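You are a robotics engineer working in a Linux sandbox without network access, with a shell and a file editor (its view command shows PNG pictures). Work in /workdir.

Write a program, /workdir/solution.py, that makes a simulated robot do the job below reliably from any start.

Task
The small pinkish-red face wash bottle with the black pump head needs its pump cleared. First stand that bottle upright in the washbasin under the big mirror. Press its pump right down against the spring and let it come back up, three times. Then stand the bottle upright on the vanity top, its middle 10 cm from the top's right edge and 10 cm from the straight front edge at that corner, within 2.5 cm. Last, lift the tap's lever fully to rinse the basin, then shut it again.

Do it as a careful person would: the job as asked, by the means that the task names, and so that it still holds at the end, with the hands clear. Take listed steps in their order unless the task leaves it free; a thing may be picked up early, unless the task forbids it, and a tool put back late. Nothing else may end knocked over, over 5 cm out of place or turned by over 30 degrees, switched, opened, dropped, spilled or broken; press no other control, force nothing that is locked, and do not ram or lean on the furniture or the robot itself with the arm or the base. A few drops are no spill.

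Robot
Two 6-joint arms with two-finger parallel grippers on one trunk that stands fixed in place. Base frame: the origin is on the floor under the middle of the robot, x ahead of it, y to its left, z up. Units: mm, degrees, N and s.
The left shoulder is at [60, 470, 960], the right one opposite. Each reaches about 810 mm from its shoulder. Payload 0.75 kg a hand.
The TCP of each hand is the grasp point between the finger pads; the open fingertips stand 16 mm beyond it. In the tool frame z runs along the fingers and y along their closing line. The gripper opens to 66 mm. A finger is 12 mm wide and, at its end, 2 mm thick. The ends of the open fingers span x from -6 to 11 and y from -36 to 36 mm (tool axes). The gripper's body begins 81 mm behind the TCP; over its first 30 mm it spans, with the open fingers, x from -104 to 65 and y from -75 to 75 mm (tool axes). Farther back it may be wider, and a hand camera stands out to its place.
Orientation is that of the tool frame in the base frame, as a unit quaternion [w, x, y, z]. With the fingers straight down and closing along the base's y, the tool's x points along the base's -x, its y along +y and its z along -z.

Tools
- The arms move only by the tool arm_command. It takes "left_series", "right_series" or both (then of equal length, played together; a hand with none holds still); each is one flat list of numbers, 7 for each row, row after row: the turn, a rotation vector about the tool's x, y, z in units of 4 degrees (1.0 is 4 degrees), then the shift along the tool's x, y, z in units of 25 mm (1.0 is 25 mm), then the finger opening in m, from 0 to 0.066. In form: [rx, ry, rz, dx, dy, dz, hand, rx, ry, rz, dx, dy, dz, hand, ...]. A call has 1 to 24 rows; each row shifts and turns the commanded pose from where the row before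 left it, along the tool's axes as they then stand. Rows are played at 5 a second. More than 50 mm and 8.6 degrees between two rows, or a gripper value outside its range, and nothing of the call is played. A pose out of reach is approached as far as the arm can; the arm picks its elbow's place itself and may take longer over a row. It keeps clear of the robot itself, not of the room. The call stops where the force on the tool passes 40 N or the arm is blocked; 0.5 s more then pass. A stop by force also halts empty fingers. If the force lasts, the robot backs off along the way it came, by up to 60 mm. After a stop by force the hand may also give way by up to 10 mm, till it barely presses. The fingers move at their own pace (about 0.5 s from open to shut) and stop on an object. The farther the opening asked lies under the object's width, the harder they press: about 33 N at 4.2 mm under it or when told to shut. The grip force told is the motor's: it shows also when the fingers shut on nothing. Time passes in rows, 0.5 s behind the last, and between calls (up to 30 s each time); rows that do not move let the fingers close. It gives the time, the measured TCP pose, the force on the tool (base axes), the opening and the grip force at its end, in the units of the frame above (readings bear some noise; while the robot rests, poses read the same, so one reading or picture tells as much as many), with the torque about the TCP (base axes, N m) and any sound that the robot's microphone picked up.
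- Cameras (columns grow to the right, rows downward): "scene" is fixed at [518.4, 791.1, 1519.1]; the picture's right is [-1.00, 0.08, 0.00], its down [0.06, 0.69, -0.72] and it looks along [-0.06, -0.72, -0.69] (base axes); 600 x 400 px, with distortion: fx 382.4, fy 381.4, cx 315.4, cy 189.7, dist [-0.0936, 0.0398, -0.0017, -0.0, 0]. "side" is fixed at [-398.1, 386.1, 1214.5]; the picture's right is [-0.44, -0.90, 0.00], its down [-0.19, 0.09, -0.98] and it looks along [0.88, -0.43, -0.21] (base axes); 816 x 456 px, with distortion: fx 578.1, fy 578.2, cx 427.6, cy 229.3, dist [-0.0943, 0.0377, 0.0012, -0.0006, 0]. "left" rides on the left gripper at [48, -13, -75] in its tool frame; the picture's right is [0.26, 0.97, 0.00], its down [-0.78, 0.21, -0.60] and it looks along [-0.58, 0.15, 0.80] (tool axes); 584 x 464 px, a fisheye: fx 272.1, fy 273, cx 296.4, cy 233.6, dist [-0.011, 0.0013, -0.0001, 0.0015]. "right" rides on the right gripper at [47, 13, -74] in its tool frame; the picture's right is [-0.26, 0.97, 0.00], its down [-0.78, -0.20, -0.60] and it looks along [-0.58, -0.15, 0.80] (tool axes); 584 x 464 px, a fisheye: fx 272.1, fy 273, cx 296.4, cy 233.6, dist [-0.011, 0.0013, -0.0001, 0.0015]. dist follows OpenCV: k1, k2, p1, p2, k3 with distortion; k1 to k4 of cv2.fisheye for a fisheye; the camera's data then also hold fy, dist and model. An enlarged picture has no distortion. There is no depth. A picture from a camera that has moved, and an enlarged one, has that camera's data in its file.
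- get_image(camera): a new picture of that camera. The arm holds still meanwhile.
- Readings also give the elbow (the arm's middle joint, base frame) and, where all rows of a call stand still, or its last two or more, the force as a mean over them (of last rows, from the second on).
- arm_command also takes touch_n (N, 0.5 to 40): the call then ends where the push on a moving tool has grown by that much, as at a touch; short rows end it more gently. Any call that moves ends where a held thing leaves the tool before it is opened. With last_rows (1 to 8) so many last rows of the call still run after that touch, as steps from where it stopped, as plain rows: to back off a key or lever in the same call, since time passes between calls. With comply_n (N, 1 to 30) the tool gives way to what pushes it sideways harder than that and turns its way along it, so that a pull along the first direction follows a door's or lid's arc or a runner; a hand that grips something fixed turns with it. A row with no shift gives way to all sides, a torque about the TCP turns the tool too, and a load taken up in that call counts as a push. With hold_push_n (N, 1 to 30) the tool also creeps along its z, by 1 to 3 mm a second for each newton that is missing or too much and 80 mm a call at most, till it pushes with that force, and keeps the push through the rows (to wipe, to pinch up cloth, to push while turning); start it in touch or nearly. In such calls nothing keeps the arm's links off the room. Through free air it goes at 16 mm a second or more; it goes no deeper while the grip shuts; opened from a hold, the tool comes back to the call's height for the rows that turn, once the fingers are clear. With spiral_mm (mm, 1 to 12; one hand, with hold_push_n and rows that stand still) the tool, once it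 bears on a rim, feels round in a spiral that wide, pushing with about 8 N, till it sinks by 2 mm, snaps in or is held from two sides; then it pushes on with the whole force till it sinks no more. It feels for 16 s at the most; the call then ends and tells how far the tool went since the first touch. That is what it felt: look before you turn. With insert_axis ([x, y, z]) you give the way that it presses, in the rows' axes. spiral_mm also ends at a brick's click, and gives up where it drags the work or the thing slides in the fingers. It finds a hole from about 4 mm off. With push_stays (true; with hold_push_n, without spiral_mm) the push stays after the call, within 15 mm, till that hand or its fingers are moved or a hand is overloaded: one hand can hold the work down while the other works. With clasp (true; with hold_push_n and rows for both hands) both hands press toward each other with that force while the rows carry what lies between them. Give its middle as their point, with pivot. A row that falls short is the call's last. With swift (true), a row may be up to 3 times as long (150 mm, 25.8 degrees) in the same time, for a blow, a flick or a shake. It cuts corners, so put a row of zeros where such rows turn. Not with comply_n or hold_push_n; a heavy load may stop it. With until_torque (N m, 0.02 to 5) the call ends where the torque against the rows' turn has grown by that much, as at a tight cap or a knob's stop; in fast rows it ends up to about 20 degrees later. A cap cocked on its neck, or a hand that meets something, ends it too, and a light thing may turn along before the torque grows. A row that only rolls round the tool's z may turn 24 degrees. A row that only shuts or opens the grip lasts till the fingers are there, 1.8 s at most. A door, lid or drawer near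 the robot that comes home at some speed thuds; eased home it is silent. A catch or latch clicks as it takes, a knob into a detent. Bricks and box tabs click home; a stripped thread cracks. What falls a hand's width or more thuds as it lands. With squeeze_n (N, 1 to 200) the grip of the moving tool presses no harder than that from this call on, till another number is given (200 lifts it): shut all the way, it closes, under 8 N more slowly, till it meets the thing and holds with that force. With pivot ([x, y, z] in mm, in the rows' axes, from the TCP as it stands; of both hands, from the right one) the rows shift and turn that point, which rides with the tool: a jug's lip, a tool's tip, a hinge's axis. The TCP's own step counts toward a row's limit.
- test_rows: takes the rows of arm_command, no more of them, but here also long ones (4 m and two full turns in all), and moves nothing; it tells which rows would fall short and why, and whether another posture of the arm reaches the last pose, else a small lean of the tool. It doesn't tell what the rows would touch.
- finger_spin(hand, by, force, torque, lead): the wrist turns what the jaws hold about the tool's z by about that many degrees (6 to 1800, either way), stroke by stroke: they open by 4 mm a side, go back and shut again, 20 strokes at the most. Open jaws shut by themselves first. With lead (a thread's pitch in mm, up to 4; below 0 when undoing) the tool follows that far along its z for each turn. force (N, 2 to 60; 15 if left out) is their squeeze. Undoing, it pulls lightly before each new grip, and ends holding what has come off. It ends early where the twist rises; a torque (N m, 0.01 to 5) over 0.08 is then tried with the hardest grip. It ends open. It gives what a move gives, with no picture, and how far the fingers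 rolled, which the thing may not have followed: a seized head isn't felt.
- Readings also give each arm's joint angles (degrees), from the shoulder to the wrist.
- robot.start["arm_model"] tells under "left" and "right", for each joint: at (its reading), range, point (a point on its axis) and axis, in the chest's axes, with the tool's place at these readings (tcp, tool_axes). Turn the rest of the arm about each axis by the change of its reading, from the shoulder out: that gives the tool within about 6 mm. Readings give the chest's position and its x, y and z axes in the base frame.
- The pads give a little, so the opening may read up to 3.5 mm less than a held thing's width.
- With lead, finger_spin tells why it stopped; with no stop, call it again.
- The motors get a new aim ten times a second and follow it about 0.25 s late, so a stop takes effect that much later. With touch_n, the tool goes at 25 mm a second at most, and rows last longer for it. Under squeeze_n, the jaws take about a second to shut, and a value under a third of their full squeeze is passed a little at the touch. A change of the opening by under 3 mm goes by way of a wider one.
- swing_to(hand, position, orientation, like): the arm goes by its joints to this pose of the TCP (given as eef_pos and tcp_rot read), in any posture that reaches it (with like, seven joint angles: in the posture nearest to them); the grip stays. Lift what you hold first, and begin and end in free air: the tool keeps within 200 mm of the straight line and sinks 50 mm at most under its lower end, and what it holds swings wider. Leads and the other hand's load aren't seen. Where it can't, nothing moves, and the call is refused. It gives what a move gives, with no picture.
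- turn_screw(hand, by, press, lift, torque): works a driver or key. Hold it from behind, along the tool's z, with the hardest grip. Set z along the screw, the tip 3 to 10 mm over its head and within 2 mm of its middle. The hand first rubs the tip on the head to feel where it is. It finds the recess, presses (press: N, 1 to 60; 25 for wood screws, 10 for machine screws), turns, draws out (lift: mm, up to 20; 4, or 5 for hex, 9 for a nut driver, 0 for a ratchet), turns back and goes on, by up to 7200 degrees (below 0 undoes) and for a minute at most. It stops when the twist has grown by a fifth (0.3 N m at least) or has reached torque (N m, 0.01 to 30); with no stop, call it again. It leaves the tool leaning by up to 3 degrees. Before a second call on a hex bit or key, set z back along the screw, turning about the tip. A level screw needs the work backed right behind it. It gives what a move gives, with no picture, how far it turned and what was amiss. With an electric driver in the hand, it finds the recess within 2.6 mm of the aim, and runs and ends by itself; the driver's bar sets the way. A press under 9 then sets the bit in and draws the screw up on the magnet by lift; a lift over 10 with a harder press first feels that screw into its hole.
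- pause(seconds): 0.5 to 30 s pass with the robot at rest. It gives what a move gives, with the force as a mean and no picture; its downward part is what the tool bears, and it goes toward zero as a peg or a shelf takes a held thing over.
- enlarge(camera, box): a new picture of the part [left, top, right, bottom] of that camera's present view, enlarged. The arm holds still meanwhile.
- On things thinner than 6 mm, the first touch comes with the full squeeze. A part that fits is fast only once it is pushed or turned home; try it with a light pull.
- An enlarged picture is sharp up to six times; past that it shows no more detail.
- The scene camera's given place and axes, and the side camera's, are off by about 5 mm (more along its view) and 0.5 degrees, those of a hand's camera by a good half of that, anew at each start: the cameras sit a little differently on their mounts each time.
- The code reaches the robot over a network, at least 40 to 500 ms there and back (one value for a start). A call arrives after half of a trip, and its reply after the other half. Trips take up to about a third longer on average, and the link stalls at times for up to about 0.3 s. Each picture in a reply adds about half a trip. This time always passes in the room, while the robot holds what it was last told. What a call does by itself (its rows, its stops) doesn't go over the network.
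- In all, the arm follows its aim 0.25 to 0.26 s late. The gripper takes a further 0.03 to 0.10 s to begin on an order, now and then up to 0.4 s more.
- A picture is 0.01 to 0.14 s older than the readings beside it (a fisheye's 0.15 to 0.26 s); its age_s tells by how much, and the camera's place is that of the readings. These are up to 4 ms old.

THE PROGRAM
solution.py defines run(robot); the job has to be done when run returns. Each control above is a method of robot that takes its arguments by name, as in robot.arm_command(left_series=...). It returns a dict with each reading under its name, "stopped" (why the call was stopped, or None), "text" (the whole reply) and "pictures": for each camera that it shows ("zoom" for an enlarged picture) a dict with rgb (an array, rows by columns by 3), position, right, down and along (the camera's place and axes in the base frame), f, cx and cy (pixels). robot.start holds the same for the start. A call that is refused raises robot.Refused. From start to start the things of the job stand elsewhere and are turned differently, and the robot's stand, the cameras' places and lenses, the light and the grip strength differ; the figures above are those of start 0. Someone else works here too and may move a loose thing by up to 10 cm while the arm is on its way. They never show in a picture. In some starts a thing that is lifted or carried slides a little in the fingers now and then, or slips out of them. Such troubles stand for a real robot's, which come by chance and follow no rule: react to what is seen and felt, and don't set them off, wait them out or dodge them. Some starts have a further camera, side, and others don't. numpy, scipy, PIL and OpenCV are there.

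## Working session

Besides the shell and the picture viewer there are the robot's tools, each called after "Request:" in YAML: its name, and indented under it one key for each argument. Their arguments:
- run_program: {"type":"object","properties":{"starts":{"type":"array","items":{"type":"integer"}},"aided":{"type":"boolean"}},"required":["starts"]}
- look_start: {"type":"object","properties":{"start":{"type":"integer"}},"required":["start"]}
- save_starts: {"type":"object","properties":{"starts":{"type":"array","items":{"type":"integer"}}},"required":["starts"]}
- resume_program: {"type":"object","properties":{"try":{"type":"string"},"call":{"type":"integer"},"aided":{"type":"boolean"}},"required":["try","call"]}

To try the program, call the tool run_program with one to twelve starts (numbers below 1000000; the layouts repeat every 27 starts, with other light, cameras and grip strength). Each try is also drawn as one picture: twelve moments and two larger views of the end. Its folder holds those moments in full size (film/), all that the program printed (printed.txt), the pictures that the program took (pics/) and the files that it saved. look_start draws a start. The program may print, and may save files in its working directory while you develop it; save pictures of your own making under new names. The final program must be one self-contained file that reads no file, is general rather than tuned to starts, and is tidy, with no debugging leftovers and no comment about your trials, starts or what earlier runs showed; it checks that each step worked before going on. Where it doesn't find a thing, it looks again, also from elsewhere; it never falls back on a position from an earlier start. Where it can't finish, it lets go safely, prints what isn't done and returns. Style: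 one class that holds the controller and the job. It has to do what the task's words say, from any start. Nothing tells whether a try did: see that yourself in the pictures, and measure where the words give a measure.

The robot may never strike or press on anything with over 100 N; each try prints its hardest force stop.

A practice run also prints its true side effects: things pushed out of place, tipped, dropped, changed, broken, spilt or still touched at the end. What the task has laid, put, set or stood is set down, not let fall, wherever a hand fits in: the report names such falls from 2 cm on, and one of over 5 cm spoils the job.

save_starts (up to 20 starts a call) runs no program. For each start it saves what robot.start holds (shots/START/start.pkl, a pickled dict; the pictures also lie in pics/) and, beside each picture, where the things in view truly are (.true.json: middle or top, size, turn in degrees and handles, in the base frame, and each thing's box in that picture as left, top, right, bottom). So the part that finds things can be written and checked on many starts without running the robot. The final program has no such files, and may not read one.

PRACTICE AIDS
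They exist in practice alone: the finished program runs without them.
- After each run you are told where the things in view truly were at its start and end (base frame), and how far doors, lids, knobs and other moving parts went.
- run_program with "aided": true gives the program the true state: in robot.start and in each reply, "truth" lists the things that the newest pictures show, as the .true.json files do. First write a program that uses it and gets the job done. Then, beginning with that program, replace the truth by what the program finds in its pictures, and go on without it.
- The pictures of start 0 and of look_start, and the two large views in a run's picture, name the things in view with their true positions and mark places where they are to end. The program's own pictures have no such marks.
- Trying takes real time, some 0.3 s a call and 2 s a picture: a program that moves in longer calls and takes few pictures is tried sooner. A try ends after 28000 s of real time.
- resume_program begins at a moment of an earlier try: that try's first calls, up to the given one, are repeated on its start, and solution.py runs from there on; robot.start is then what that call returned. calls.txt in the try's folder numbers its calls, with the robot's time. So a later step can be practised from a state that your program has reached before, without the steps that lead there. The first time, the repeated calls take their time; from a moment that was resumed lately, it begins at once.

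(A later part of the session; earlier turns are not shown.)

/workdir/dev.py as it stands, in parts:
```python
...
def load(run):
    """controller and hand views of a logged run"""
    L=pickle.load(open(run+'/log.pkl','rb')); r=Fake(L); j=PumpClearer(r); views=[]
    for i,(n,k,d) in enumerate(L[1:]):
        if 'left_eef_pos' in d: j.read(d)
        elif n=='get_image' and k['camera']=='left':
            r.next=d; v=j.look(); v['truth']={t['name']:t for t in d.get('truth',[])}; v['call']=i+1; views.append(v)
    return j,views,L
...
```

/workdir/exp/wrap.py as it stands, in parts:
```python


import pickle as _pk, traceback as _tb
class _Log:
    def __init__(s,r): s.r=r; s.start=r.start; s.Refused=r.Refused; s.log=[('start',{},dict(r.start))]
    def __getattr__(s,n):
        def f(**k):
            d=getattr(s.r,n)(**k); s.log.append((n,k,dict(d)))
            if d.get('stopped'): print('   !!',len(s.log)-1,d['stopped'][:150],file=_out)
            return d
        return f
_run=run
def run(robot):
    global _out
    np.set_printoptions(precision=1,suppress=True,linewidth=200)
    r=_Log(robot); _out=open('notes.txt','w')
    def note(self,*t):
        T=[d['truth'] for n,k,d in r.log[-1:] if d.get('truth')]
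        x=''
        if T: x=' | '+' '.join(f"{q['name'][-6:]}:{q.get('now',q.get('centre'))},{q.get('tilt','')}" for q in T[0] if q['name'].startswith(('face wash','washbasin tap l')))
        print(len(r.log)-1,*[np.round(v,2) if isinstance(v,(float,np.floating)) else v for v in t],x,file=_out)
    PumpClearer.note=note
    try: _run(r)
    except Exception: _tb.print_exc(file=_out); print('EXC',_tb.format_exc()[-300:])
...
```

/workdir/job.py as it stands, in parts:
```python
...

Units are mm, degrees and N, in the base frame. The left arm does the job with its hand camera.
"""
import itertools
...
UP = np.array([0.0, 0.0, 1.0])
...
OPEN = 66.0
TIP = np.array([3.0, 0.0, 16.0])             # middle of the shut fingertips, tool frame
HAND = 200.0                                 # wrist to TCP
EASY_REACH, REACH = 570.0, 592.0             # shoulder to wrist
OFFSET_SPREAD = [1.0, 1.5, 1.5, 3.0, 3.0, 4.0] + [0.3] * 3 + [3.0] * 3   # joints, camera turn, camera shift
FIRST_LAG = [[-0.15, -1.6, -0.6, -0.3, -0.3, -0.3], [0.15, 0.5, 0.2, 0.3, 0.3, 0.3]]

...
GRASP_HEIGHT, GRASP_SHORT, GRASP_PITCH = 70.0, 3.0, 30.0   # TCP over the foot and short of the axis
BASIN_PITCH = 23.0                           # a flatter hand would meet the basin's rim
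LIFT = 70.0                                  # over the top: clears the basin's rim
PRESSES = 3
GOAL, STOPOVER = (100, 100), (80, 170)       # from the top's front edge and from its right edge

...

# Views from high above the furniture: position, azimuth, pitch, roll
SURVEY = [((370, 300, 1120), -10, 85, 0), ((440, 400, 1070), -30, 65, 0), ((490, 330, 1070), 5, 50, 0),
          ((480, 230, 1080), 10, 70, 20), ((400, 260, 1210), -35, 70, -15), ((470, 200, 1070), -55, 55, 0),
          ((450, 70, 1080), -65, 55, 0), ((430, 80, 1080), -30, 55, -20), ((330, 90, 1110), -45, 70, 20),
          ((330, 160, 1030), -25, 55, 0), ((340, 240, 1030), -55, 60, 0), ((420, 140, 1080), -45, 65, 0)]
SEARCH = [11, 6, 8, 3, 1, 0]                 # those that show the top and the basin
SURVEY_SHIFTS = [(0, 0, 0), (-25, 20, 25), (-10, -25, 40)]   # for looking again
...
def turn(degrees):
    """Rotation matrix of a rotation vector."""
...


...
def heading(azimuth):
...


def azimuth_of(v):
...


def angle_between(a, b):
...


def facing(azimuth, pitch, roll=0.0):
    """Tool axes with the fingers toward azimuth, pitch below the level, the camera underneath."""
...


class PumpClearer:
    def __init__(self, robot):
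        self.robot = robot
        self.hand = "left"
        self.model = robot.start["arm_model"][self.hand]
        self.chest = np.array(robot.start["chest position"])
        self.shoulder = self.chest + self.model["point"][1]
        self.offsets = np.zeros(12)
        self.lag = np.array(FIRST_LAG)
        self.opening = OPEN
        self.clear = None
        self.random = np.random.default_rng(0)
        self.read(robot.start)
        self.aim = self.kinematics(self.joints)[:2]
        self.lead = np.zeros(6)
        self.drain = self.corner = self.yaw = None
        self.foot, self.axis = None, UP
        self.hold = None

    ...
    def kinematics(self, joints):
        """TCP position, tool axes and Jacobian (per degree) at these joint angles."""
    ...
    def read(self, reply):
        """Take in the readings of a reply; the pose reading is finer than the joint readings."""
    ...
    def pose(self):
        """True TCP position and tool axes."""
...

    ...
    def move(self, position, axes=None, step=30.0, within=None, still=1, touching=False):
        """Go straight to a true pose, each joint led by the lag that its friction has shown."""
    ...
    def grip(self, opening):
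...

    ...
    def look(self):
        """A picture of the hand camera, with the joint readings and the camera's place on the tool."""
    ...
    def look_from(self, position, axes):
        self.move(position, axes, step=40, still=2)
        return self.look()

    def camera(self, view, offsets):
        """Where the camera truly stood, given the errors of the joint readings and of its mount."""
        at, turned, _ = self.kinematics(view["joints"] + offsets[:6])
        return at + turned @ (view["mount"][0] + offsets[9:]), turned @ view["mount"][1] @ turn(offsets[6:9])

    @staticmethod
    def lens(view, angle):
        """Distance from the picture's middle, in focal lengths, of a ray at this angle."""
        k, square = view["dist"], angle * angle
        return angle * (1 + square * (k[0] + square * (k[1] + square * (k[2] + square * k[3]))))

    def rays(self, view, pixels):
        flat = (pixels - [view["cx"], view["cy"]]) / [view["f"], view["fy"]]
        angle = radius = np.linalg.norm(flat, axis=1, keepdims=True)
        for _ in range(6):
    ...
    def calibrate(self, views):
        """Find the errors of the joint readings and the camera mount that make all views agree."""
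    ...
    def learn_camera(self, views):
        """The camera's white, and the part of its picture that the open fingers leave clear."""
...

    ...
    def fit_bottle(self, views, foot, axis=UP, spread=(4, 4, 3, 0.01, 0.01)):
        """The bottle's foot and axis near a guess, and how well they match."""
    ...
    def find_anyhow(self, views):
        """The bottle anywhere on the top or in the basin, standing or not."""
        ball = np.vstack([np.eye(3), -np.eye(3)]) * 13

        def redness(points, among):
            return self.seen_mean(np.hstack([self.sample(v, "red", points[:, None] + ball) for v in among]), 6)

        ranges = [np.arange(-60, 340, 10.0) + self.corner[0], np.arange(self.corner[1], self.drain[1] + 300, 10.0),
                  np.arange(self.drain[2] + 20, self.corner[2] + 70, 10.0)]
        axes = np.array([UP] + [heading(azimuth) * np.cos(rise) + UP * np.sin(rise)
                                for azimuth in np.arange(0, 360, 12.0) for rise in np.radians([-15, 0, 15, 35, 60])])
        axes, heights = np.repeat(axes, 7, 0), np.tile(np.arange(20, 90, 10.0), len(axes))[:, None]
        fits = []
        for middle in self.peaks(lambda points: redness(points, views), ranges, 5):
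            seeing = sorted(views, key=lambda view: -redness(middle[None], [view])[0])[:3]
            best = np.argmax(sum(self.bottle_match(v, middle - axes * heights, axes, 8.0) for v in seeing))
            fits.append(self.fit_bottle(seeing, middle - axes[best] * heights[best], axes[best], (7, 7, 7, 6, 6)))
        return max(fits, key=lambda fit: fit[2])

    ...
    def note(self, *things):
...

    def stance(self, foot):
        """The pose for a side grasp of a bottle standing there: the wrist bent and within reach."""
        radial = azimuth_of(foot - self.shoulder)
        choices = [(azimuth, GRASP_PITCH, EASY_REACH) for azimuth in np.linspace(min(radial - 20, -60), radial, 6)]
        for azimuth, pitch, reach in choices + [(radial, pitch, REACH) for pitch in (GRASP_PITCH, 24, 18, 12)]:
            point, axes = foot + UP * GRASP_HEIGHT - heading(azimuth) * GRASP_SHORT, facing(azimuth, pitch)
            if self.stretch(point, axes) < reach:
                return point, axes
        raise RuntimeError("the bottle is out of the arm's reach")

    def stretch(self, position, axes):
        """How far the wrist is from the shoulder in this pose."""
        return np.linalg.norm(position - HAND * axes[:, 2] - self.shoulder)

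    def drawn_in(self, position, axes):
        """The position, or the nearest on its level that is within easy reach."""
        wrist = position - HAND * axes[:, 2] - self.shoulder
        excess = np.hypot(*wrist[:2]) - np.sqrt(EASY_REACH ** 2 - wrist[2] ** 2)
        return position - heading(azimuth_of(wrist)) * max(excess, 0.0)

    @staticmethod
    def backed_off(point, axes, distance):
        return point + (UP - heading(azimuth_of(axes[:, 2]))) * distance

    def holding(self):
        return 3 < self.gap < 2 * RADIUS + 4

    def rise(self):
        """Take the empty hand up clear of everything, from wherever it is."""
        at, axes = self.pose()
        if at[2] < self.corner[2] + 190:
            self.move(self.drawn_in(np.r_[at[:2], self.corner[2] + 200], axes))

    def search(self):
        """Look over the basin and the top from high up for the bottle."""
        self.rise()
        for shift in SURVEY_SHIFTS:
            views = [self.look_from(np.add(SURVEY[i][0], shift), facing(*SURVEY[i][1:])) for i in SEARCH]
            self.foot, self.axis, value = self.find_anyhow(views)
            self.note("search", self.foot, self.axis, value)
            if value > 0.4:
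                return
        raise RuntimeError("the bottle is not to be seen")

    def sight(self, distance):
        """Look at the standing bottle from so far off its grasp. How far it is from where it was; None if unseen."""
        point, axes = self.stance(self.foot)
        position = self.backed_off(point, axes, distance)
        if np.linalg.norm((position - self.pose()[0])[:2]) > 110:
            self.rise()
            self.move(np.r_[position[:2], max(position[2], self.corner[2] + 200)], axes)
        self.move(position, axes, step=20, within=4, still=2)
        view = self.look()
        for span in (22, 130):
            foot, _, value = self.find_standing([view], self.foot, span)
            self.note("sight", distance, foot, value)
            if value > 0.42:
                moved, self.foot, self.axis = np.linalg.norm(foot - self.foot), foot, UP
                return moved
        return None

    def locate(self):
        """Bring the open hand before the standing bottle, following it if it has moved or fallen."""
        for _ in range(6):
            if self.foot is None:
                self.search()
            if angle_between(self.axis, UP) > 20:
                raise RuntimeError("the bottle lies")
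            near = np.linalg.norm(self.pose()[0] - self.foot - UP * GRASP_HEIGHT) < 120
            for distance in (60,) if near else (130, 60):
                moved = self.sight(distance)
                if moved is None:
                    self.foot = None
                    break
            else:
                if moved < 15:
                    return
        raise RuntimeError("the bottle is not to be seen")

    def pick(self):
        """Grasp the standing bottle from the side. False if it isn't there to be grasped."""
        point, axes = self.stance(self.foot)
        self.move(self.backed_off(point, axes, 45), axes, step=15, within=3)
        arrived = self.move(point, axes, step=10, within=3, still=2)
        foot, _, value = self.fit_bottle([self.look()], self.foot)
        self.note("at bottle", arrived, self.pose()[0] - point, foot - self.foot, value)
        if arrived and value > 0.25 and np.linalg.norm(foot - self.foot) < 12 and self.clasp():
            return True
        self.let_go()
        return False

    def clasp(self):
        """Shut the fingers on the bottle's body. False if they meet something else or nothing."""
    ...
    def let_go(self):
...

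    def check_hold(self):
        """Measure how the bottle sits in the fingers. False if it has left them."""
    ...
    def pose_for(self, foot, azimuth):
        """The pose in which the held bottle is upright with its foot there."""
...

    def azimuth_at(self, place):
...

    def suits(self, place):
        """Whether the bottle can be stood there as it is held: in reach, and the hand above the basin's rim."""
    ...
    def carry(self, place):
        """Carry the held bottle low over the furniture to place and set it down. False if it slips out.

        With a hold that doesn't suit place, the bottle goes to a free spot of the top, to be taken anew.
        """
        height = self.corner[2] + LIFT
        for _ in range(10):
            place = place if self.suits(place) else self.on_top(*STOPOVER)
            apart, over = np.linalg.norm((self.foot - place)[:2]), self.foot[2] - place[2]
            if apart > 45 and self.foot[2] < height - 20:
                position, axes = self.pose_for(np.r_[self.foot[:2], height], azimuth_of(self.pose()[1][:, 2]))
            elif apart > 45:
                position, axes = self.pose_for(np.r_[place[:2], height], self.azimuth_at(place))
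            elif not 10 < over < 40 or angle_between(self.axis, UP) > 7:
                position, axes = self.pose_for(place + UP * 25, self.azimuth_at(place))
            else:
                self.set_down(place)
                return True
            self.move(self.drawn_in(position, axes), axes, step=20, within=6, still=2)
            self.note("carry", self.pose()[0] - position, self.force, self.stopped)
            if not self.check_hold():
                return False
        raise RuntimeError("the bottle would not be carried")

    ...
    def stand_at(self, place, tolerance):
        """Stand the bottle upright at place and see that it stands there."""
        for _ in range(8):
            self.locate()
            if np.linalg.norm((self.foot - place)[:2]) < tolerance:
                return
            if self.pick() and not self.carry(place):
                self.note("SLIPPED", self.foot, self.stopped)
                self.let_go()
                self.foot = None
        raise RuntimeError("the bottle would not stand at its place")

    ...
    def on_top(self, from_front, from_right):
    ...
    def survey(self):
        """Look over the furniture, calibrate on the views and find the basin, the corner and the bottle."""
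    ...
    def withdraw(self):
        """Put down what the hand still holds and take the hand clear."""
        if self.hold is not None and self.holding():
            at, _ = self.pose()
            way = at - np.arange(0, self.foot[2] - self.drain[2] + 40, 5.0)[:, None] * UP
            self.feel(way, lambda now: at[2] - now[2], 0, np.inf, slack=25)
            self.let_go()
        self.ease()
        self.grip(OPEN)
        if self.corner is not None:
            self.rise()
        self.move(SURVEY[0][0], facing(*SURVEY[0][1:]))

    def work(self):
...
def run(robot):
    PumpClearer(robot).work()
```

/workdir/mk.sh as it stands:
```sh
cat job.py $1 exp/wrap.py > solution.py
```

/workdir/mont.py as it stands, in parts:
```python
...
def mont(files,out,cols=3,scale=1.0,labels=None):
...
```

```bash
cd /workdir && grep -E "PROBE|!!|drain" runs/013_start0/notes.txt | sed 's/|.*//' | cut -c1-150; python3 - <<'E'
import pickle,cv2,numpy as np
from mont import mont
L=pickle.load(open('runs/013_start0/log.pkl','rb'))
ims=[cv2.resize(d['pictures']['side']['rgb'][:330,100:520,::-1],None,fx=1.8,fy=1.8) for n,k,d in L[1:] if n=='get_image' and k['camera']=='side']
mont(ims,'v/a.png',2,1.0)
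E
```

```text
24 drain [533.5 343.4 719.1] 0.67  
39 PROBE [-44.6  -3.8  -0.8] [-11.8   2.1  27.4]  
   !! 52 stopped in row 2 (left hand): the force on the tool passed its limit at 43 N (the readings are from after the stop); the commanded pose is no
52 PROBE [-84.2  -0.8   2.2] [2.3 0.2 0.7]  
   !! 58 stopped in row 2 (left hand): the force on the tool passed its limit at 48 N (the readings are from after the stop); the commanded pose is no
58 PROBE [-130.9    0.9   55.9] [ 0.6 -2.4  4. ]  
   !! 72 stopped in row 2 (left hand): the force on the tool passed its limit at 50 N (the readings are from after the stop); the commanded pose is no
72 PROBE [-159.3   -0.8   57.3] [ 2.7 -3.1  6.8]  
   !! 84 stopped in row 2 (left hand): the force on the tool passed its limit at 40 N (the readings are from after the stop); the commanded pose is no
84 PROBE [-49.5  59.2   0.1] [-2.4  1.2  4.2]  
   !! 101 stopped in row 2 (left hand): the force on the tool passed its limit at 40 N (the readings are from after the stop); the commanded pose is n
101 PROBE [-45.8 110.    2. ] [3.7 0.5 0. ]  
119 PROBE [-42.5 155.   39.4] [-4.  -6.1 27.5]  
132 PROBE [-44.7 -60.5   0.1] [-18.8   9.4  28. ]  
146 PROBE [ -44.1 -118.7   19.1] [-3.2  0.3 22.1]  
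   !! 158 stopped in row 2 (left hand): the force on the tool passed its limit at 46 N (the readings are from after the stop); the commanded pose is n
158 PROBE [-112.2   99.7   58.1] [ 0.  -2.2  3.2]  
```

View /workdir/v/a.png

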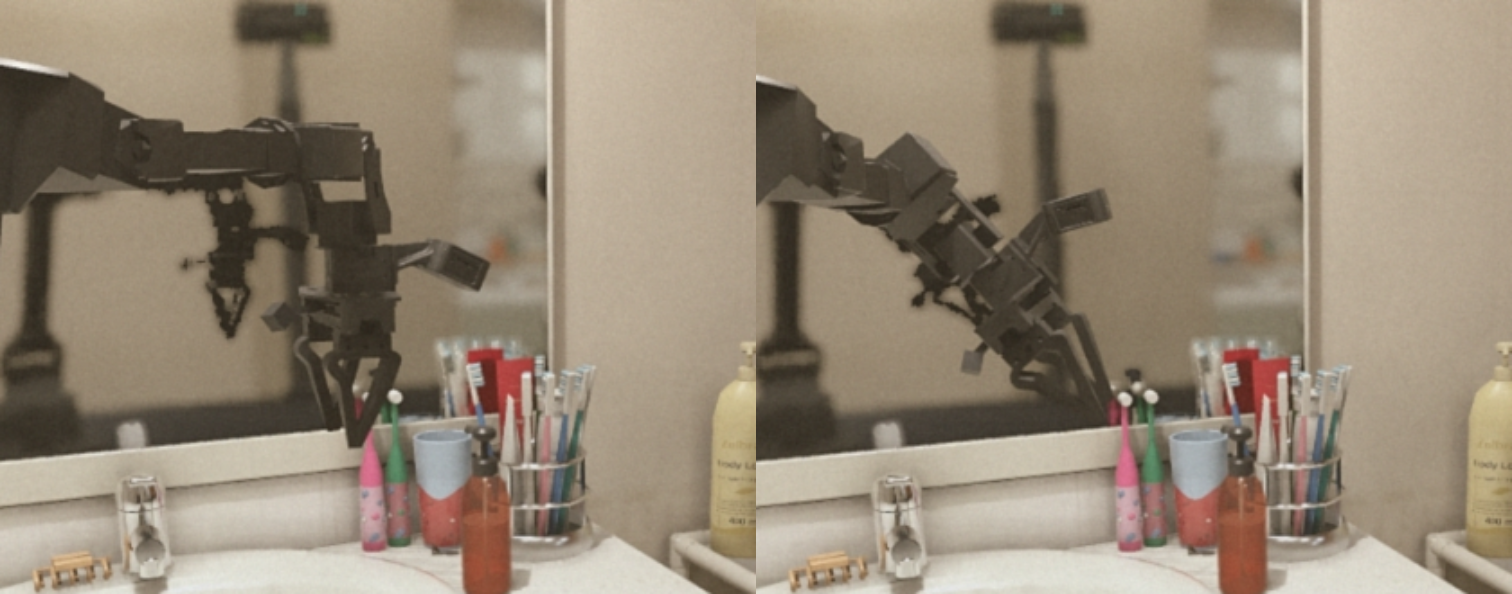

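```bash
cd /workdir && cp job.py exp/job_v2.py && python3 - <<'E'
s=open('job.py').read()
def rep(a,b):
    global s
    assert s.count(a)==1,(s.count(a),a)
    s=s.replace(a,b)
def between(a,b,new):
    global s
    i=s.index(a); k=s.index(b,i); s=s[:i]+new+s[k:]

rep('''Units are mm, degrees and N, in the base frame. The left arm does the job with its hand camera.
''','''Units are mm, degrees and N, in the base frame. The left arm does the job with its hand camera, which it
first calibrates on the room. The right arm only fetches a bottle that the left one can't get at.
''')
rep('''FIRST_LAG = ''','''HULL = np.array([[x, y, z] for x, half, z in ((-104, 24, -103), (-75, 24, -140), (65, 26, -66), (65, 26, -90),
                                              (28, 75, -81), (-28, 75, -81), (28, 75, -111), (-28, 75, -111),
                                              (40, 40, -HAND), (-40, 40, -HAND))
                 for y in np.linspace(-half, half, 5)])   # the gripper's body, tool frame
FIRST_LAG = ''')
rep("GOAL, STOPOVER = (100, 100), (80, 170) ","GOAL, STOPOVER = (100, 100), (85, 145) ")
rep("BASIN_PITCH = 23.0 ","SHOULDER = 97.0                              # a hold above this is off the straight body\nBASIN_PITCH = 23.0 ")
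rep("# Views from high above the furniture: position, azimuth, pitch, roll","# The left hand's views from high above the furniture (mirrored for the right): position, azimuth, pitch, roll")
rep('''    def __init__(self, robot):
        self.robot = robot
        self.hand = "left"
''','''    def __init__(self, robot, hand):
        self.robot = robot
        self.hand, self.side = hand, 1 if hand == "left" else -1
        self.helper = None
''')
rep("        self.aim = self.kinematics(self.joints)[:2]\n        self.lead = np.zeros(6)\n        self.drain","        self.home = self.aim = self.kinematics(self.joints)[:2]\n        self.lead = np.zeros(6)\n        self.drain")
rep('''        self.move(position, axes, step=40, still=2)
        return self.look()
''','''        self.move(position, axes, step=40, still=2)
        return self.look()

    def look_round(self, places, shift):
        """Pictures from these places of the survey, each shifted so."""
        return [self.look_from(np.add(position, shift) * [1, self.side, 1],
                               facing(azimuth * self.side, pitch, roll * self.side))
                for position, azimuth, pitch, roll in places]

    def calibrated_views(self):
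        """Survey the furniture anew at each request; only surveys that calibrate the arm are given."""
        for shift in SURVEY_SHIFTS:
            views = self.look_round(SURVEY, shift)
            self.learn_camera(views)
            if self.calibrate(views):
                yield views
''')
rep('''        for shift in SURVEY_SHIFTS:
            views = [self.look_from(np.add(position, shift), facing(*angles)) for position, *angles in SURVEY]
            self.learn_camera(views)
            if not self.calibrate(views):
                continue
''','''        for views in self.calibrated_views():
''')
rep('''            views = [self.look_from(np.add(SURVEY[i][0], shift), facing(*SURVEY[i][1:])) for i in SEARCH]
            self.foot, self.axis, value = self.find_anyhow(views)
''','''            self.foot, self.axis, value = self.find_anyhow(self.look_round([SURVEY[i] for i in SEARCH], shift))
''')
rep("np.arange(-60, 340, 10.0) + self.corner[0]","np.arange(-60, 260, 10.0) + self.corner[0]")
rep('''            fits.append(self.fit_bottle(seeing, middle - axes[best] * heights[best], axes[best], (7, 7, 7, 6, 6)))
''','''            foot, axis, value = self.fit_bottle(seeing, middle - axes[best] * heights[best], axes[best], (7, 7, 7, 6, 6))
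            among_other_things = (foot + axis * 50)[0] > ranges[0][-1] + 20
            fits.append((foot, axis, 0.0 if among_other_things else value))
''')
between("    def stance(self, foot):","    def stretch(",'''    def stance(self, foot):
        """The pose for a side grasp of a bottle standing there: the wrist bent and, if it can be, within reach."""
        radial = azimuth_of(foot - self.shoulder)
        bent = self.side * min(self.side * radial - 20, -60)
        choices = [(azimuth, GRASP_PITCH, EASY_REACH) for azimuth in np.linspace(bent, radial, 6)]
        for azimuth, pitch, reach in choices + [(radial, pitch, REACH) for pitch in (GRASP_PITCH, 24, 18)]:
            point, axes = foot + UP * GRASP_HEIGHT - heading(azimuth) * GRASP_SHORT, facing(azimuth, pitch)
            if self.stretch(point, axes) < reach:
                break
        return point, axes

    def stance_over(self):
        """The roomiest pose for a grasp of the fallen bottle that lets it be stood up; None if there is none."""
        choices = []
        for swing, lean in itertools.product(range(6, 45, 6), range(-24, 25, 6)):
            axes = turn(self.axis * lean) @ facing(azimuth_of(self.axis), angle_between(self.axis, UP) + swing)
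            point = self.foot + self.axis * (GRASP_HEIGHT + 5) - np.cross(axes[:, 1], self.axis) * 6
            hull = np.vstack([point + (HULL - [0, 0, back]) @ axes.T for back in (0, 50, 100)])
            room = np.min(hull[:, 2] - self.skyline(hull))
            if room > 5 and self.stretch(point - axes[:, 2] * 40, axes) < REACH - 4:
                choices.append((min(room, 25) - 0.3 * abs(lean) - 0.2 * abs(swing - 24), point, axes))
        return max(choices, key=lambda choice: choice[0])[1:] if choices else None

    def skyline(self, points):
        """Heights that the bowl, the top, the tap and the things along the wall stay under at these points."""
        back, left, _ = ((points - self.drain) @ turn([0, 0, self.yaw])).T
        bowl = np.hypot((back + 47) / 167, left / 228)
        height = np.where(bowl < 1.25, self.drain[2] + 129 * np.clip((bowl - 0.4) / 0.6, 0, 1) ** 1.3, self.corner[2])
        tap, things = (back > 40) & (np.abs(left) < 45), (back > 35) & (left < -200) | (back > 140)
        return np.where(things, self.corner[2] + 230, np.where(tap, self.drain[2] + 255, height))

''')
between("    def locate(self):","    def pick(self):",'''    def at_hand(self):
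        """Whether the bottle stands, and within reach."""
        return angle_between(self.axis, UP) < 20 and self.stretch(*self.stance(self.foot)) < REACH

    def locate(self):
        """Bring the open hand before the standing bottle, following it if it has moved or fallen."""
        for _ in range(10):
            if self.foot is None:
                self.search()
            if not self.at_hand():
                self.retrieve()
                continue
            near = np.linalg.norm(self.pose()[0] - self.foot - UP * GRASP_HEIGHT) < 120
            if self.sight(60 if near else 130) < 15 and (near or self.at_hand() and self.sight(60) < 15):
                return
        raise RuntimeError("the bottle is not to be seen standing")

    def retrieve(self):
        """Get a bottle that has fallen or is out of reach to stand on a free spot of the top."""
        if angle_between(self.axis, UP) >= 20 and self.stance_over():
            return self.stand_up()
        if self.hand == "right":
            raise RuntimeError("neither arm can get at the bottle")
        self.withdraw()
        helper = self.helper = self.helper or PumpClearer(self.robot, "right")
        helper.drain, helper.corner, helper.yaw, helper.foot = self.drain, self.corner, self.yaw, None
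        try:
            if next(helper.calibrated_views(), None):
                helper.stand_at(self.on_top(*STOPOVER), 25)
        finally:
            helper.withdraw()
        self.foot, self.axis = self.on_top(*STOPOVER), UP

    def wheel(self, axes):
        """High over free ground, turn the hand to these axes by way of its wrist's middle position."""
        position = self.pose()[0]
        position = np.r_[min(position[0], self.corner[0] + 80), position[1], self.corner[2] + 175]
        middle = facing(azimuth_of(position - self.shoulder), 90)
        for axes in (self.pose()[1], middle, axes):
            self.move(self.drawn_in(position, axes), axes)

    def stand_up(self):
        """Take the fallen bottle from above and stand it on a free spot of the top."""
        point, axes = self.stance_over()
        self.move(self.drawn_in(np.r_[min(point[0], self.corner[0] + 80), point[1], self.corner[2] + 200], self.pose()[1]))
        self.wheel(axes)
        views = []
        for distance in (100, 40):
            self.move(self.drawn_in(point - axes[:, 2] * distance, axes), axes, step=15, within=4, still=2)
            views.append(self.look())
            self.foot, self.axis, value = self.fit_bottle(views, self.foot, self.axis, (5, 5, 5, 4, 4))
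            self.note("LYING", self.foot, self.axis, value)
            if value < 0.33 or not self.stance_over():
                break
            point, axes = self.stance_over()
        else:
            self.move(point - axes[:, 2] * 40, axes, step=10, within=3)
            self.move(point, axes, step=8, within=4, still=2)
            if not self.clasp():
                self.grip(OPEN)
        self.move(self.drawn_in(self.pose()[0] - axes[:, 2] * 100, axes), axes, step=15)
        place = self.on_top(*STOPOVER)
        self.wheel(facing(self.azimuth_at(place), 70))
        if self.hold is None or not (self.check_hold() and self.carry(place)):
            self.lose()

    def lose(self):
        """Open the empty fingers and forget where the bottle was."""
        self.note("SLIPPED", self.foot, self.stopped)
        self.hold = self.foot = None
        self.grip(OPEN)

''')
rep('''How far it is from where it was; None if unseen."""''','''How far it is from where it was; inf if unseen."""''')
rep('''                return moved
        return None
''','''                return moved
        self.foot = None
        return np.inf
''')
rep('''                self.note("SLIPPED", self.foot, self.stopped)
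                self.let_go()
                self.foot = None
''','''                self.lose()
''')
rep('''        With a hold that doesn't suit place, the bottle goes to a free spot of the top, to be taken anew.
        """
        height = self.corner[2] + LIFT
        for _ in range(10):
            place = place if self.suits(place) else self.on_top(*STOPOVER)
''','''        To be taken anew, a bottle that has slid to its neck as it was lifted goes back where it stood,
        and one whose hold doesn't suit place goes to a free spot of the top.
        """
        height, origin, stood = self.corner[2] + LIFT, self.foot, self.foot[2] < self.corner[2] + 15
        for _ in range(10):
            if stood and self.hold[0] > SHOULDER and np.linalg.norm((self.foot - origin)[:2]) < 45:
                place, stood = origin, False
            place = place if self.suits(place) else self.on_top(*STOPOVER)
''')
rep("        self.move(SURVEY[0][0], facing(*SURVEY[0][1:]))\n","        self.move(*self.home)\n")
rep("PumpClearer(robot).work()",'PumpClearer(robot, "left").work()')
open('job.py','w').write(s)
d=open('dev.py').read().replace("j=PumpClearer(r)","j=PumpClearer(r,'left')"); open('dev.py','w').write(d)
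E
cat > exp/fall.py <<'E'


_work=PumpClearer.work
def run(robot):
    """dev: lay the bottle down somewhere, then do the job"""
    j=PumpClearer(robot,"left"); j.survey()
    k=int(round(robot.start['truth'][0]['centre'][0]+robot.start['left_eef_pos'][0]*10)) if 0 else None
    rng=np.random.default_rng(int(abs(robot.start['left_eef_pos'][0])*1000+abs(robot.start['right_eef_pos'][2])*10))
    mode=MODES[rng.integers(len(MODES))]
    j.note("MODE",mode)
    if mode=='basin':
        j.locate(); j.pick(); spot=j.drain+[-50,rng.uniform(-30,30),0]
        for foot in (np.r_[j.foot[:2],j.corner[2]+70],np.r_[spot[:2],j.corner[2]+70]): j.move(*j.pose_for(foot,-60))
        az=rng.uniform(-180,180); p,ax=j.pose_for(spot+UP*8,-60)
        R=turn(np.cross(UP,heading(az))*28); ax=facing(-60,45) if 0 else ax
        j.move(p,ax); j.grip(OPEN); j.hold=None
        # push the head over with the shut fingers
        j.move(j.backed_off(p,ax,110),ax); j.rise(); v=facing(-60,90); j.move(spot+UP*260,v); j.grip(0.0)
        j.move(spot+UP*260-heading(az)*45,v); j.move(spot+UP*165-heading(az)*45,v); j.move(spot+UP*165+heading(az)*45,v,step=10); j.move(spot+UP*260,v); j.grip(OPEN)
        j.note("PUSHED",az)
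    if mode=='top':
        place=j.on_top(100,125); j.stand_at(place,15); az=rng.uniform(-20,200)
        v=facing(azimuth_of(place-j.shoulder),30); j.rise(); j.move(j.drawn_in(place+UP*210,v),v); j.grip(0.0)
        tip=v@TIP
        a=place-heading(az)*40-tip; b=place+heading(az)*45-tip
        j.move(j.drawn_in(a+UP*210,v),v); j.move(a+UP*158,v); j.move(b+UP*158,v,step=10); j.move(j.drawn_in(b+UP*230,v),v); j.grip(OPEN)
        j.note("PUSHED",az)
    robot.pause(seconds=2); j.foot=None
    j.survey=lambda:None
    if SHORT: j.clear_pump=j.onto_top=j.rinse=lambda:None; j.into_basin=j.locate
    j.work()
E
(cat exp/fall.py; echo "MODES=['basin']; SHORT=True") > /tmp/f.py; ./mk.sh /tmp/f.py
```

```text
(no output)
```

Request:
run_program:
  starts: [0,1,2,12]
  aided: true

```text
start 0: the program ran to its end; ended at 194 s after 98 calls; force stops 0; side effects: none; picture: runs/014_start0/film.png
truly, at the start (base frame, mm): face wash bottle middle [530.0, 38.0, 898.0], turned 95.0 degrees; washbasin top [488.0, 345.0, 722.0], turned -90.0 degrees; face wash bottle pump middle [537.0, 39.0, 992.0], slid to -0.0 (shut 0.0, open 13.0); vanity right top top [500.0, -50.0, 830.0], turned -90.0 degrees; washbasin tap lever middle [677.0, 348.0, 937.0], turned to -0.0 degrees (shut 0.0, open 28.0); deodorant can cap middle [524.0, -498.0, 961.0], turned -80.0 degrees; sun spray bottle cap middle [518.0, -588.0, 946.0], turned -90.0 degrees; lotion bottle pump middle [567.0, -376.0, 993.0], slid to -0.0 (shut 0.0, open 13.0); deodorant can cap middle [518.0, -412.0, 856.0], turned -90.0 degrees; deodorant can middle [524.0, -498.0, 863.0], turned -80.0 degrees; hairspray can cap middle [622.0, -500.0, 951.0], turned -90.0 degrees; sun spray bottle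 middle [518.0, -588.0, 856.0], turned -90.0 degrees; lotion bottle pump middle [666.0, -368.0, 1033.0], slid to -0.0 (shut 0.0, open 13.0); dry shampoo can cap middle [678.0, -555.0, 991.0], turned -90.0 degrees; lotion bottle middle [574.0, -378.0, 866.0], turned -105.0 degrees; deodorant can middle [518.0, -412.0, 811.0], turned -90.0 degrees
truly, at the end (base frame, mm): face wash bottle middle [463.0, -19.0, 898.0], turned 117.0 degrees; washbasin top [488.0, 345.0, 722.0], turned -90.0 degrees; face wash bottle pump middle [469.0, -16.0, 992.0], slid to -0.0 (shut 0.0, open 13.0); vanity right top top [500.0, -50.0, 830.0], turned -90.0 degrees; washbasin tap lever middle [677.0, 348.0, 937.0], turned to -0.0 degrees (shut 0.0, open 28.0); deodorant can cap middle [524.0, -498.0, 961.0], turned -80.0 degrees; sun spray bottle cap middle [518.0, -588.0, 946.0], turned -90.0 degrees; lotion bottle pump middle [567.0, -376.0, 993.0], slid to -0.0 (shut 0.0, open 13.0); deodorant can cap middle [518.0, -412.0, 856.0], turned -90.0 degrees; deodorant can middle [524.0, -498.0, 863.0], turned -80.0 degrees; hairspray can cap middle [622.0, -500.0, 951.0], turned -90.0 degrees; sun spray bottle middle [518.0, -588.0, 856.0], turned -90.0 degrees; lotion bottle pump middle [666.0, -368.0, 1033.0], slid to -0.0 (shut 0.0, open 13.0); dry shampoo can cap middle [678.0, -555.0, 991.0], turned -90.0 degrees; lotion bottle middle [574.0, -378.0, 866.0], turned -105.0 degrees; deodorant can middle [518.0, -412.0, 811.0], turned -90.0 degrees
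truly, parts that move: face wash bottle pump slides from 0 (shut) to 13 (open) mm: -0 at the start, -0 to 0.2 on the way, -0 at the end; washbasin tap lever turns from 0 (shut) to 28 (open) degrees: -0 at the start, -0 to -0 on the way, -0 at the end; lotion bottle pump slides from 0 (shut) to 13 (open) mm: -0 at the start, -0 to -0 on the way, -0 at the end; hair claw jaw turns from 0 (shut) to 50 (open) degrees: -0 at the start, -0 to -0 on the way, -0 at the end; hand lotion bottle pump slides from 0 (shut) to 13 (open) mm: -0 at the start, -0 to -0 on the way, -0 at the end; micellar water bottle pump slides from 0 (shut) to 13 (open) mm: -0 at the start, -0 to -0 on the way, -0 at the end; mouth rinse bottle flip lid turns from 0 (shut) to 150 (open) degrees: -0 at the start, -0 to -0 on the way, -0 at the end

start 1: the program ran to its end; ended at 246 s after 131 calls; force stops 0; side effects: none; picture: runs/014_start1/film.png
truly, at the start (base frame, mm): face wash bottle middle [533.0, -34.0, 898.0], turned 3.0 degrees; washbasin top [488.0, 295.0, 722.0], turned -90.0 degrees; face wash bottle pump middle [533.0, -41.0, 992.0], slid to -0.0 (shut 0.0, open 13.0); vanity right top top [500.0, -100.0, 830.0], turned -90.0 degrees; washbasin tap lever middle [677.0, 298.0, 937.0], turned to -0.0 degrees (shut 0.0, open 28.0); deodorant can cap middle [524.0, -548.0, 961.0], turned -80.0 degrees; lotion bottle pump middle [567.0, -426.0, 993.0], slid to -0.0 (shut 0.0, open 13.0); sun spray bottle cap middle [518.0, -638.0, 946.0], turned -90.0 degrees; deodorant can cap middle [518.0, -462.0, 856.0], turned -90.0 degrees; deodorant can middle [524.0, -548.0, 863.0], turned -80.0 degrees; hairspray can cap middle [622.0, -550.0, 951.0], turned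 -90.0 degrees; lotion bottle pump middle [666.0, -418.0, 1033.0], slid to -0.0 (shut 0.0, open 13.0); lotion bottle middle [574.0, -428.0, 866.0], turned -105.0 degrees; sun spray bottle middle [518.0, -638.0, 856.0], turned -90.0 degrees; deodorant can middle [518.0, -462.0, 811.0], turned -90.0 degrees; dry shampoo can cap middle [678.0, -605.0, 991.0], turned -90.0 degrees
truly, at the end (base frame, mm): face wash bottle middle [465.0, -64.0, 898.0], turned -117.0 degrees; washbasin top [488.0, 295.0, 722.0], turned -90.0 degrees; face wash bottle pump middle [459.0, -61.0, 992.0], slid to -0.0 (shut 0.0, open 13.0); vanity right top top [500.0, -100.0, 830.0], turned -90.0 degrees; washbasin tap lever middle [677.0, 298.0, 937.0], turned to -0.0 degrees (shut 0.0, open 28.0); deodorant can cap middle [524.0, -548.0, 961.0], turned -80.0 degrees; lotion bottle pump middle [567.0, -426.0, 993.0], slid to -0.0 (shut 0.0, open 13.0); sun spray bottle cap middle [518.0, -638.0, 946.0], turned -90.0 degrees; deodorant can cap middle [518.0, -462.0, 856.0], turned -90.0 degrees; deodorant can middle [524.0, -548.0, 863.0], turned -80.0 degrees; hairspray can cap middle [622.0, -550.0, 951.0], turned -90.0 degrees; lotion bottle pump middle [666.0, -418.0, 1033.0], slid to -0.0 (shut 0.0, open 13.0); lotion bottle middle [574.0, -428.0, 866.0], turned -105.0 degrees; sun spray bottle middle [518.0, -638.0, 856.0], turned -90.0 degrees; deodorant can middle [518.0, -462.0, 811.0], turned -90.0 degrees; dry shampoo can cap middle [678.0, -605.0, 991.0], turned -90.0 degrees
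truly, parts that move: face wash bottle pump slides from 0 (shut) to 13 (open) mm: -0 at the start, -0 to -0 on the way, -0 at the end; washbasin tap lever turns from 0 (shut) to 28 (open) degrees: -0 at the start, -0 to -0 on the way, -0 at the end; lotion bottle pump slides from 0 (shut) to 13 (open) mm: -0 at the start, -0 to -0 on the way, -0 at the end; hair claw jaw turns from 0 (shut) to 50 (open) degrees: -0 at the start, -0 to -0 on the way, -0 at the end; hand lotion bottle pump slides from 0 (shut) to 13 (open) mm: -0 at the start, -0 to -0 on the way, -0 at the end; micellar water bottle pump slides from 0 (shut) to 13 (open) mm: -0 at the start, -0 to -0 on the way, -0 at the end; mouth rinse bottle flip lid turns from 0 (shut) to 150 (open) degrees: -0 at the start, -0 to -0 on the way, -0 at the end

start 2: the program ran to its end; ended at 183 s after 105 calls; force stops 0; side effects: pink wash tipped; picture: runs/014_start2/film.png
truly, at the start (base frame, mm): face wash bottle middle [530.0, 14.0, 898.0], turned -40.0 degrees; washbasin top [488.0, 345.0, 722.0], turned -90.0 degrees; face wash bottle pump middle [526.0, 9.0, 992.0], slid to -0.0 (shut 0.0, open 13.0); vanity right top top [500.0, -50.0, 830.0], turned -90.0 degrees; washbasin tap lever middle [677.0, 348.0, 937.0], turned to -0.0 degrees (shut 0.0, open 28.0); deodorant can cap middle [524.0, -498.0, 961.0], turned -80.0 degrees; sun spray bottle cap middle [518.0, -588.0, 946.0], turned -90.0 degrees; lotion bottle pump middle [567.0, -376.0, 993.0], slid to -0.0 (shut 0.0, open 13.0); deodorant can cap middle [518.0, -412.0, 856.0], turned -90.0 degrees; deodorant can middle [524.0, -498.0, 863.0], turned -80.0 degrees; hairspray can cap middle [622.0, -500.0,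 951.0], turned -90.0 degrees; sun spray bottle middle [518.0, -588.0, 856.0], turned -90.0 degrees; lotion bottle pump middle [666.0, -368.0, 1033.0], slid to -0.0 (shut 0.0, open 13.0); lotion bottle middle [574.0, -378.0, 866.0], turned -105.0 degrees; dry shampoo can cap middle [678.0, -555.0, 991.0], turned -90.0 degrees; deodorant can middle [518.0, -412.0, 811.0], turned -90.0 degrees
truly, at the end (base frame, mm): face wash bottle middle [480.0, 318.0, 747.0], turned 107.0 degrees; washbasin top [488.0, 345.0, 722.0], turned -90.0 degrees; face wash bottle pump middle [571.0, 339.0, 743.0], slid to -0.0 (shut 0.0, open 13.0); vanity right top top [500.0, -50.0, 830.0], turned -90.0 degrees; washbasin tap lever middle [677.0, 348.0, 937.0], turned to -0.0 degrees (shut 0.0, open 28.0); deodorant can cap middle [524.0, -498.0, 961.0], turned -80.0 degrees; sun spray bottle cap middle [518.0, -588.0, 946.0], turned -90.0 degrees; lotion bottle pump middle [567.0, -376.0, 993.0], slid to -0.0 (shut 0.0, open 13.0); deodorant can cap middle [518.0, -412.0, 856.0], turned -90.0 degrees; deodorant can middle [524.0, -498.0, 863.0], turned -80.0 degrees; hairspray can cap middle [622.0, -500.0, 951.0], turned -90.0 degrees; lotion bottle pump middle [666.0, -368.0, 1033.0], slid to -0.0 (shut 0.0, open 13.0); sun spray bottle middle [518.0, -588.0, 856.0], turned -90.0 degrees; dry shampoo can cap middle [678.0, -555.0, 991.0], turned -90.0 degrees; lotion bottle middle [574.0, -378.0, 866.0], turned -105.0 degrees; deodorant can middle [518.0, -412.0, 811.0], turned -90.0 degrees
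truly, parts that move: face wash bottle pump slides from 0 (shut) to 13 (open) mm: -0 at the start, -0 to -0 on the way, -0 at the end; washbasin tap lever turns from 0 (shut) to 28 (open) degrees: -0 at the start, -0 to -0 on the way, -0 at the end; lotion bottle pump slides from 0 (shut) to 13 (open) mm: -0 at the start, -0 to -0 on the way, -0 at the end; hair claw jaw turns from 0 (shut) to 50 (open) degrees: -0 at the start, -0 to -0 on the way, -0 at the end; hand lotion bottle pump slides from 0 (shut) to 13 (open) mm: -0 at the start, -0 to -0 on the way, -0 at the end; micellar water bottle pump slides from 0 (shut) to 13 (open) mm: -0 at the start, -0 to -0 on the way, -0 at the end; mouth rinse bottle flip lid turns from 0 (shut) to 150 (open) degrees: -0 at the start, -0 to -0 on the way, -0 at the end
Not done: stand the bottle in the basin; press its pump three times; stand it on the vanity top; rinse the basin and shut the tap (neither arm can get at the bottle).

start 12: the program ran to its end; ended at 175 s after 96 calls; force stops 0; side effects: none; picture: runs/014_start12/film.png
truly, at the start (base frame, mm): face wash bottle middle [583.0, -29.0, 898.0], turned -179.0 degrees; washbasin top [538.0, 295.0, 722.0], turned -90.0 degrees; face wash bottle pump middle [583.0, -22.0, 992.0], slid to -0.0 (shut 0.0, open 13.0); vanity right top top [550.0, -100.0, 830.0], turned -90.0 degrees; washbasin tap lever middle [727.0, 298.0, 937.0], turned to -0.0 degrees (shut 0.0, open 28.0); deodorant can cap middle [574.0, -548.0, 961.0], turned -80.0 degrees; lotion bottle pump middle [617.0, -426.0, 993.0], slid to -0.0 (shut 0.0, open 13.0); sun spray bottle cap middle [568.0, -638.0, 946.0], turned -90.0 degrees; deodorant can cap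 middle [568.0, -462.0, 856.0], turned -90.0 degrees; deodorant can middle [574.0, -548.0, 863.0], turned -80.0 degrees; hairspray can cap middle [672.0, -550.0, 951.0], turned -90.0 degrees; lotion bottle pump middle [716.0, -418.0, 1033.0], slid to -0.0 (shut 0.0, open 13.0); sun spray bottle middle [568.0, -638.0, 856.0], turned -90.0 degrees; deodorant can middle [568.0, -462.0, 811.0], turned -90.0 degrees; lotion bottle middle [624.0, -428.0, 866.0], turned -105.0 degrees
truly, at the end (base frame, mm): face wash bottle middle [509.0, -68.0, 898.0], turned -167.0 degrees; washbasin top [538.0, 295.0, 722.0], turned -90.0 degrees; face wash bottle pump middle [507.0, -61.0, 992.0], slid to -0.0 (shut 0.0, open 13.0); vanity right top top [550.0, -100.0, 830.0], turned -90.0 degrees; washbasin tap lever middle [727.0, 298.0, 937.0], turned to -0.0 degrees (shut 0.0, open 28.0); deodorant can cap middle [574.0, -548.0, 961.0], turned -80.0 degrees; lotion bottle pump middle [617.0, -426.0, 993.0], slid to -0.0 (shut 0.0, open 13.0); sun spray bottle cap middle [568.0, -638.0, 946.0], turned -90.0 degrees; deodorant can cap middle [568.0, -462.0, 856.0], turned -90.0 degrees; deodorant can middle [574.0, -548.0, 863.0], turned -80.0 degrees; hairspray can cap middle [672.0, -550.0, 951.0], turned -90.0 degrees; lotion bottle pump middle [716.0, -418.0, 1033.0], slid to -0.0 (shut 0.0, open 13.0); sun spray bottle middle [568.0, -638.0, 856.0], turned -90.0 degrees; deodorant can middle [568.0, -462.0, 811.0], turned -90.0 degrees; lotion bottle middle [624.0, -428.0, 866.0], turned -105.0 degrees
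truly, parts that move: face wash bottle pump slides from 0 (shut) to 13 (open) mm: -0 at the start, -0 to 0.7 on the way, -0 at the end; washbasin tap lever turns from 0 (shut) to 28 (open) degrees: -0 at the start, -0 to -0 on the way, -0 at the end; lotion bottle pump slides from 0 (shut) to 13 (open) mm: -0 at the start, -0 to -0 on the way, -0 at the end; hand lotion bottle pump slides from 0 (shut) to 13 (open) mm: -0 at the start, -0 to -0 on the way, -0 at the end; hair claw jaw turns from 0 (shut) to 50 (open) degrees: -0 at the start, -0 to -0 on the way, -0 at the end; micellar water bottle pump slides from 0 (shut) to 13 (open) mm: -0 at the start, -0 to -0 on the way, -0 at the end; mouth rinse bottle flip lid turns from 0 (shut) to 150 (open) degrees: -0 at the start, -0 to -0 on the way, -0 at the end; vanity right drawer slides from 0 (shut) to 235 (open) mm: 0 at the start, 0 to 0 on the way, 0 at the end
```

```bash
cd /workdir; for s in 0 1 2 12; do echo == $s; sed -n '/PUSHED/,$p' runs/014_start$s/notes.txt | grep -v -e feel -e carry | sed 's/ e pump.*//' | cut -c1-150; done
```

```text
== 0
47 PUSHED 25.01  | bottle:[469.0, 411.0, 748.0],89
61 search [406.4 377.8 748.6] [ 0.9  0.5 -0.1] 0.67  | bottle:[469.0, 411.0, 748.0],89
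67 LYING [405.2 379.3 743.9] [ 0.9  0.5 -0. ] 0.6  | bottle:[469.0, 411.0, 748.0],89
69 LYING [404.8 379.4 744. ] [0.9 0.5 0. ] 0.54  | bottle:[469.0, 411.0, 748.0],89
73 gripped 48.8  | bottle:[469.0, 411.0, 748.0],89
78 hold [72.8  6.2 12.   1.3 -0.3] 58.34 0.51 48.8  | bottle:[455.0, 431.0, 995.0],58
80 hold [70.6  7.   9.6  1.6  0.2] 3.01 0.46 48.8  | bottle:[456.0, -16.0, 963.0],0
82 hold [70.8  6.8  9.7  1.5  0.1] 0.62 0.44 48.8  | bottle:[457.0, -16.0, 914.0],3
89 set down True [ 1.1 -1.9  7.2]  | bottle:[461.0, -14.0, 900.0],4
94 sight 60 [460.5 -22.8 827.1] 0.64  | bottle:[463.0, -19.0, 898.0],0
== 1
45 PUSHED 92.13  | bottle:[504.0, 289.0, 747.0],90
59 search [551.7 245.2 751. ] [-0.5  0.9 -0. ] 0.57  | bottle:[504.0, 289.0, 747.0],90
66 LYING [550.  243.3 751. ] [-0.5  0.9 -0. ] 0.64  | bottle:[504.0, 289.0, 747.0],90
68 LYING [549.9 243.5 751.5] [-0.5  0.9 -0. ] 0.61  | bottle:[504.0, 289.0, 747.0],90
71 gripped 49.0  | bottle:[504.0, 288.0, 747.0],90
   !! 72 stopped in row 8 (left hand): the held thing left the tool; the commanded pose is now the measured one
76 SLIPPED [549.9 243.5 751.5] None  | bottle:[515.0, 316.0, 747.0],90
90 search [566.  275.6 738. ] [-0.6  0.8  0.1] 0.68  | bottle:[515.0, 316.0, 747.0],90
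98 LYING [560.1 271.8 751.8] [-0.5  0.9 -0. ] 0.65  | bottle:[515.0, 316.0, 747.0],90
100 LYING [560.2 272.  752.1] [-0.5  0.9 -0. ] 0.61  | bottle:[515.0, 316.0, 747.0],90
103 gripped 49.0  | bottle:[516.0, 316.0, 747.0],90
108 hold [75.   8.3 19.6  1.2 -0. ] 50.64 0.49 49.0  | bottle:[471.0, 354.0, 995.0],51
112 hold [79.4  9.1 21.   1.2  0. ] 1.46 0.47 49.0  | bottle:[463.0, -68.0, 961.0],1
114 hold [80.6  8.9 21.6  1.  -0.1] 0.82 0.48 49.0  | bottle:[465.0, -65.0, 922.0],1
122 set down True [ 1.8 -0.1  1.2]  | bottle:[464.0, -66.0, 899.0],1
127 sight 60 [484.9 -51.7 836.3] 0.6  | bottle:[465.0, -64.0, 898.0],0
== 2
46 PUSHED 19.52  | bottle:[478.0, 325.0, 747.0],90
60 search [405.9 294.4 745.7] [1.  0.3 0. ] 0.67  | bottle:[480.0, 318.0, 747.0],90
87 calibrated [-0.1  0.3  0.1  0.7 -0.7  5.6  0.2 -0.1 -0.  -0.8 -0.2 -3.2] 2141 1188 605 0.45  | bottle:[480.0, 318.0, 747.0],90
99 search [419.  295.8 749.8] [ 0.9  0.4 -0.1] 0.6  | bottle:[480.0, 318.0, 747.0],90
== 12
46 PUSHED -83.55  | bottle:[555.0, 209.0, 767.0],70
60 search [541.5 274.7 749.2] [ 0.2 -0.9  0.3] 0.75  | bottle:[555.0, 209.0, 767.0],70
66 LYING [541.6 274.4 749.9] [ 0.2 -0.9  0.3] 0.67  | bottle:[555.0, 209.0, 767.0],70
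68 LYING [541.8 274.5 749.3] [ 0.2 -0.9  0.3] 0.65  | bottle:[555.0, 209.0, 767.0],70
71 gripped 48.9  | bottle:[556.0, 209.0, 766.0],71
76 hold [74.5  3.3 23.8  1.4  0.1] 46.47 0.55 48.9  | bottle:[506.0, 208.0, 997.0],47
78 hold [73.6  2.7 23.5  1.5  0.2] 0.63 0.49 48.9  | bottle:[508.0, -64.0, 963.0],1
81 hold [73.3  3.2 23.5  1.7  0.3] 0.28 0.48 48.9  | bottle:[510.0, -68.0, 918.0],1
87 set down True [ 0.6 -1.7  6.3]  | bottle:[509.0, -67.0, 899.0],1
92 sight 60 [508.2 -67.2 837.6] 0.61  | bottle:[509.0, -68.0, 898.0],0
```

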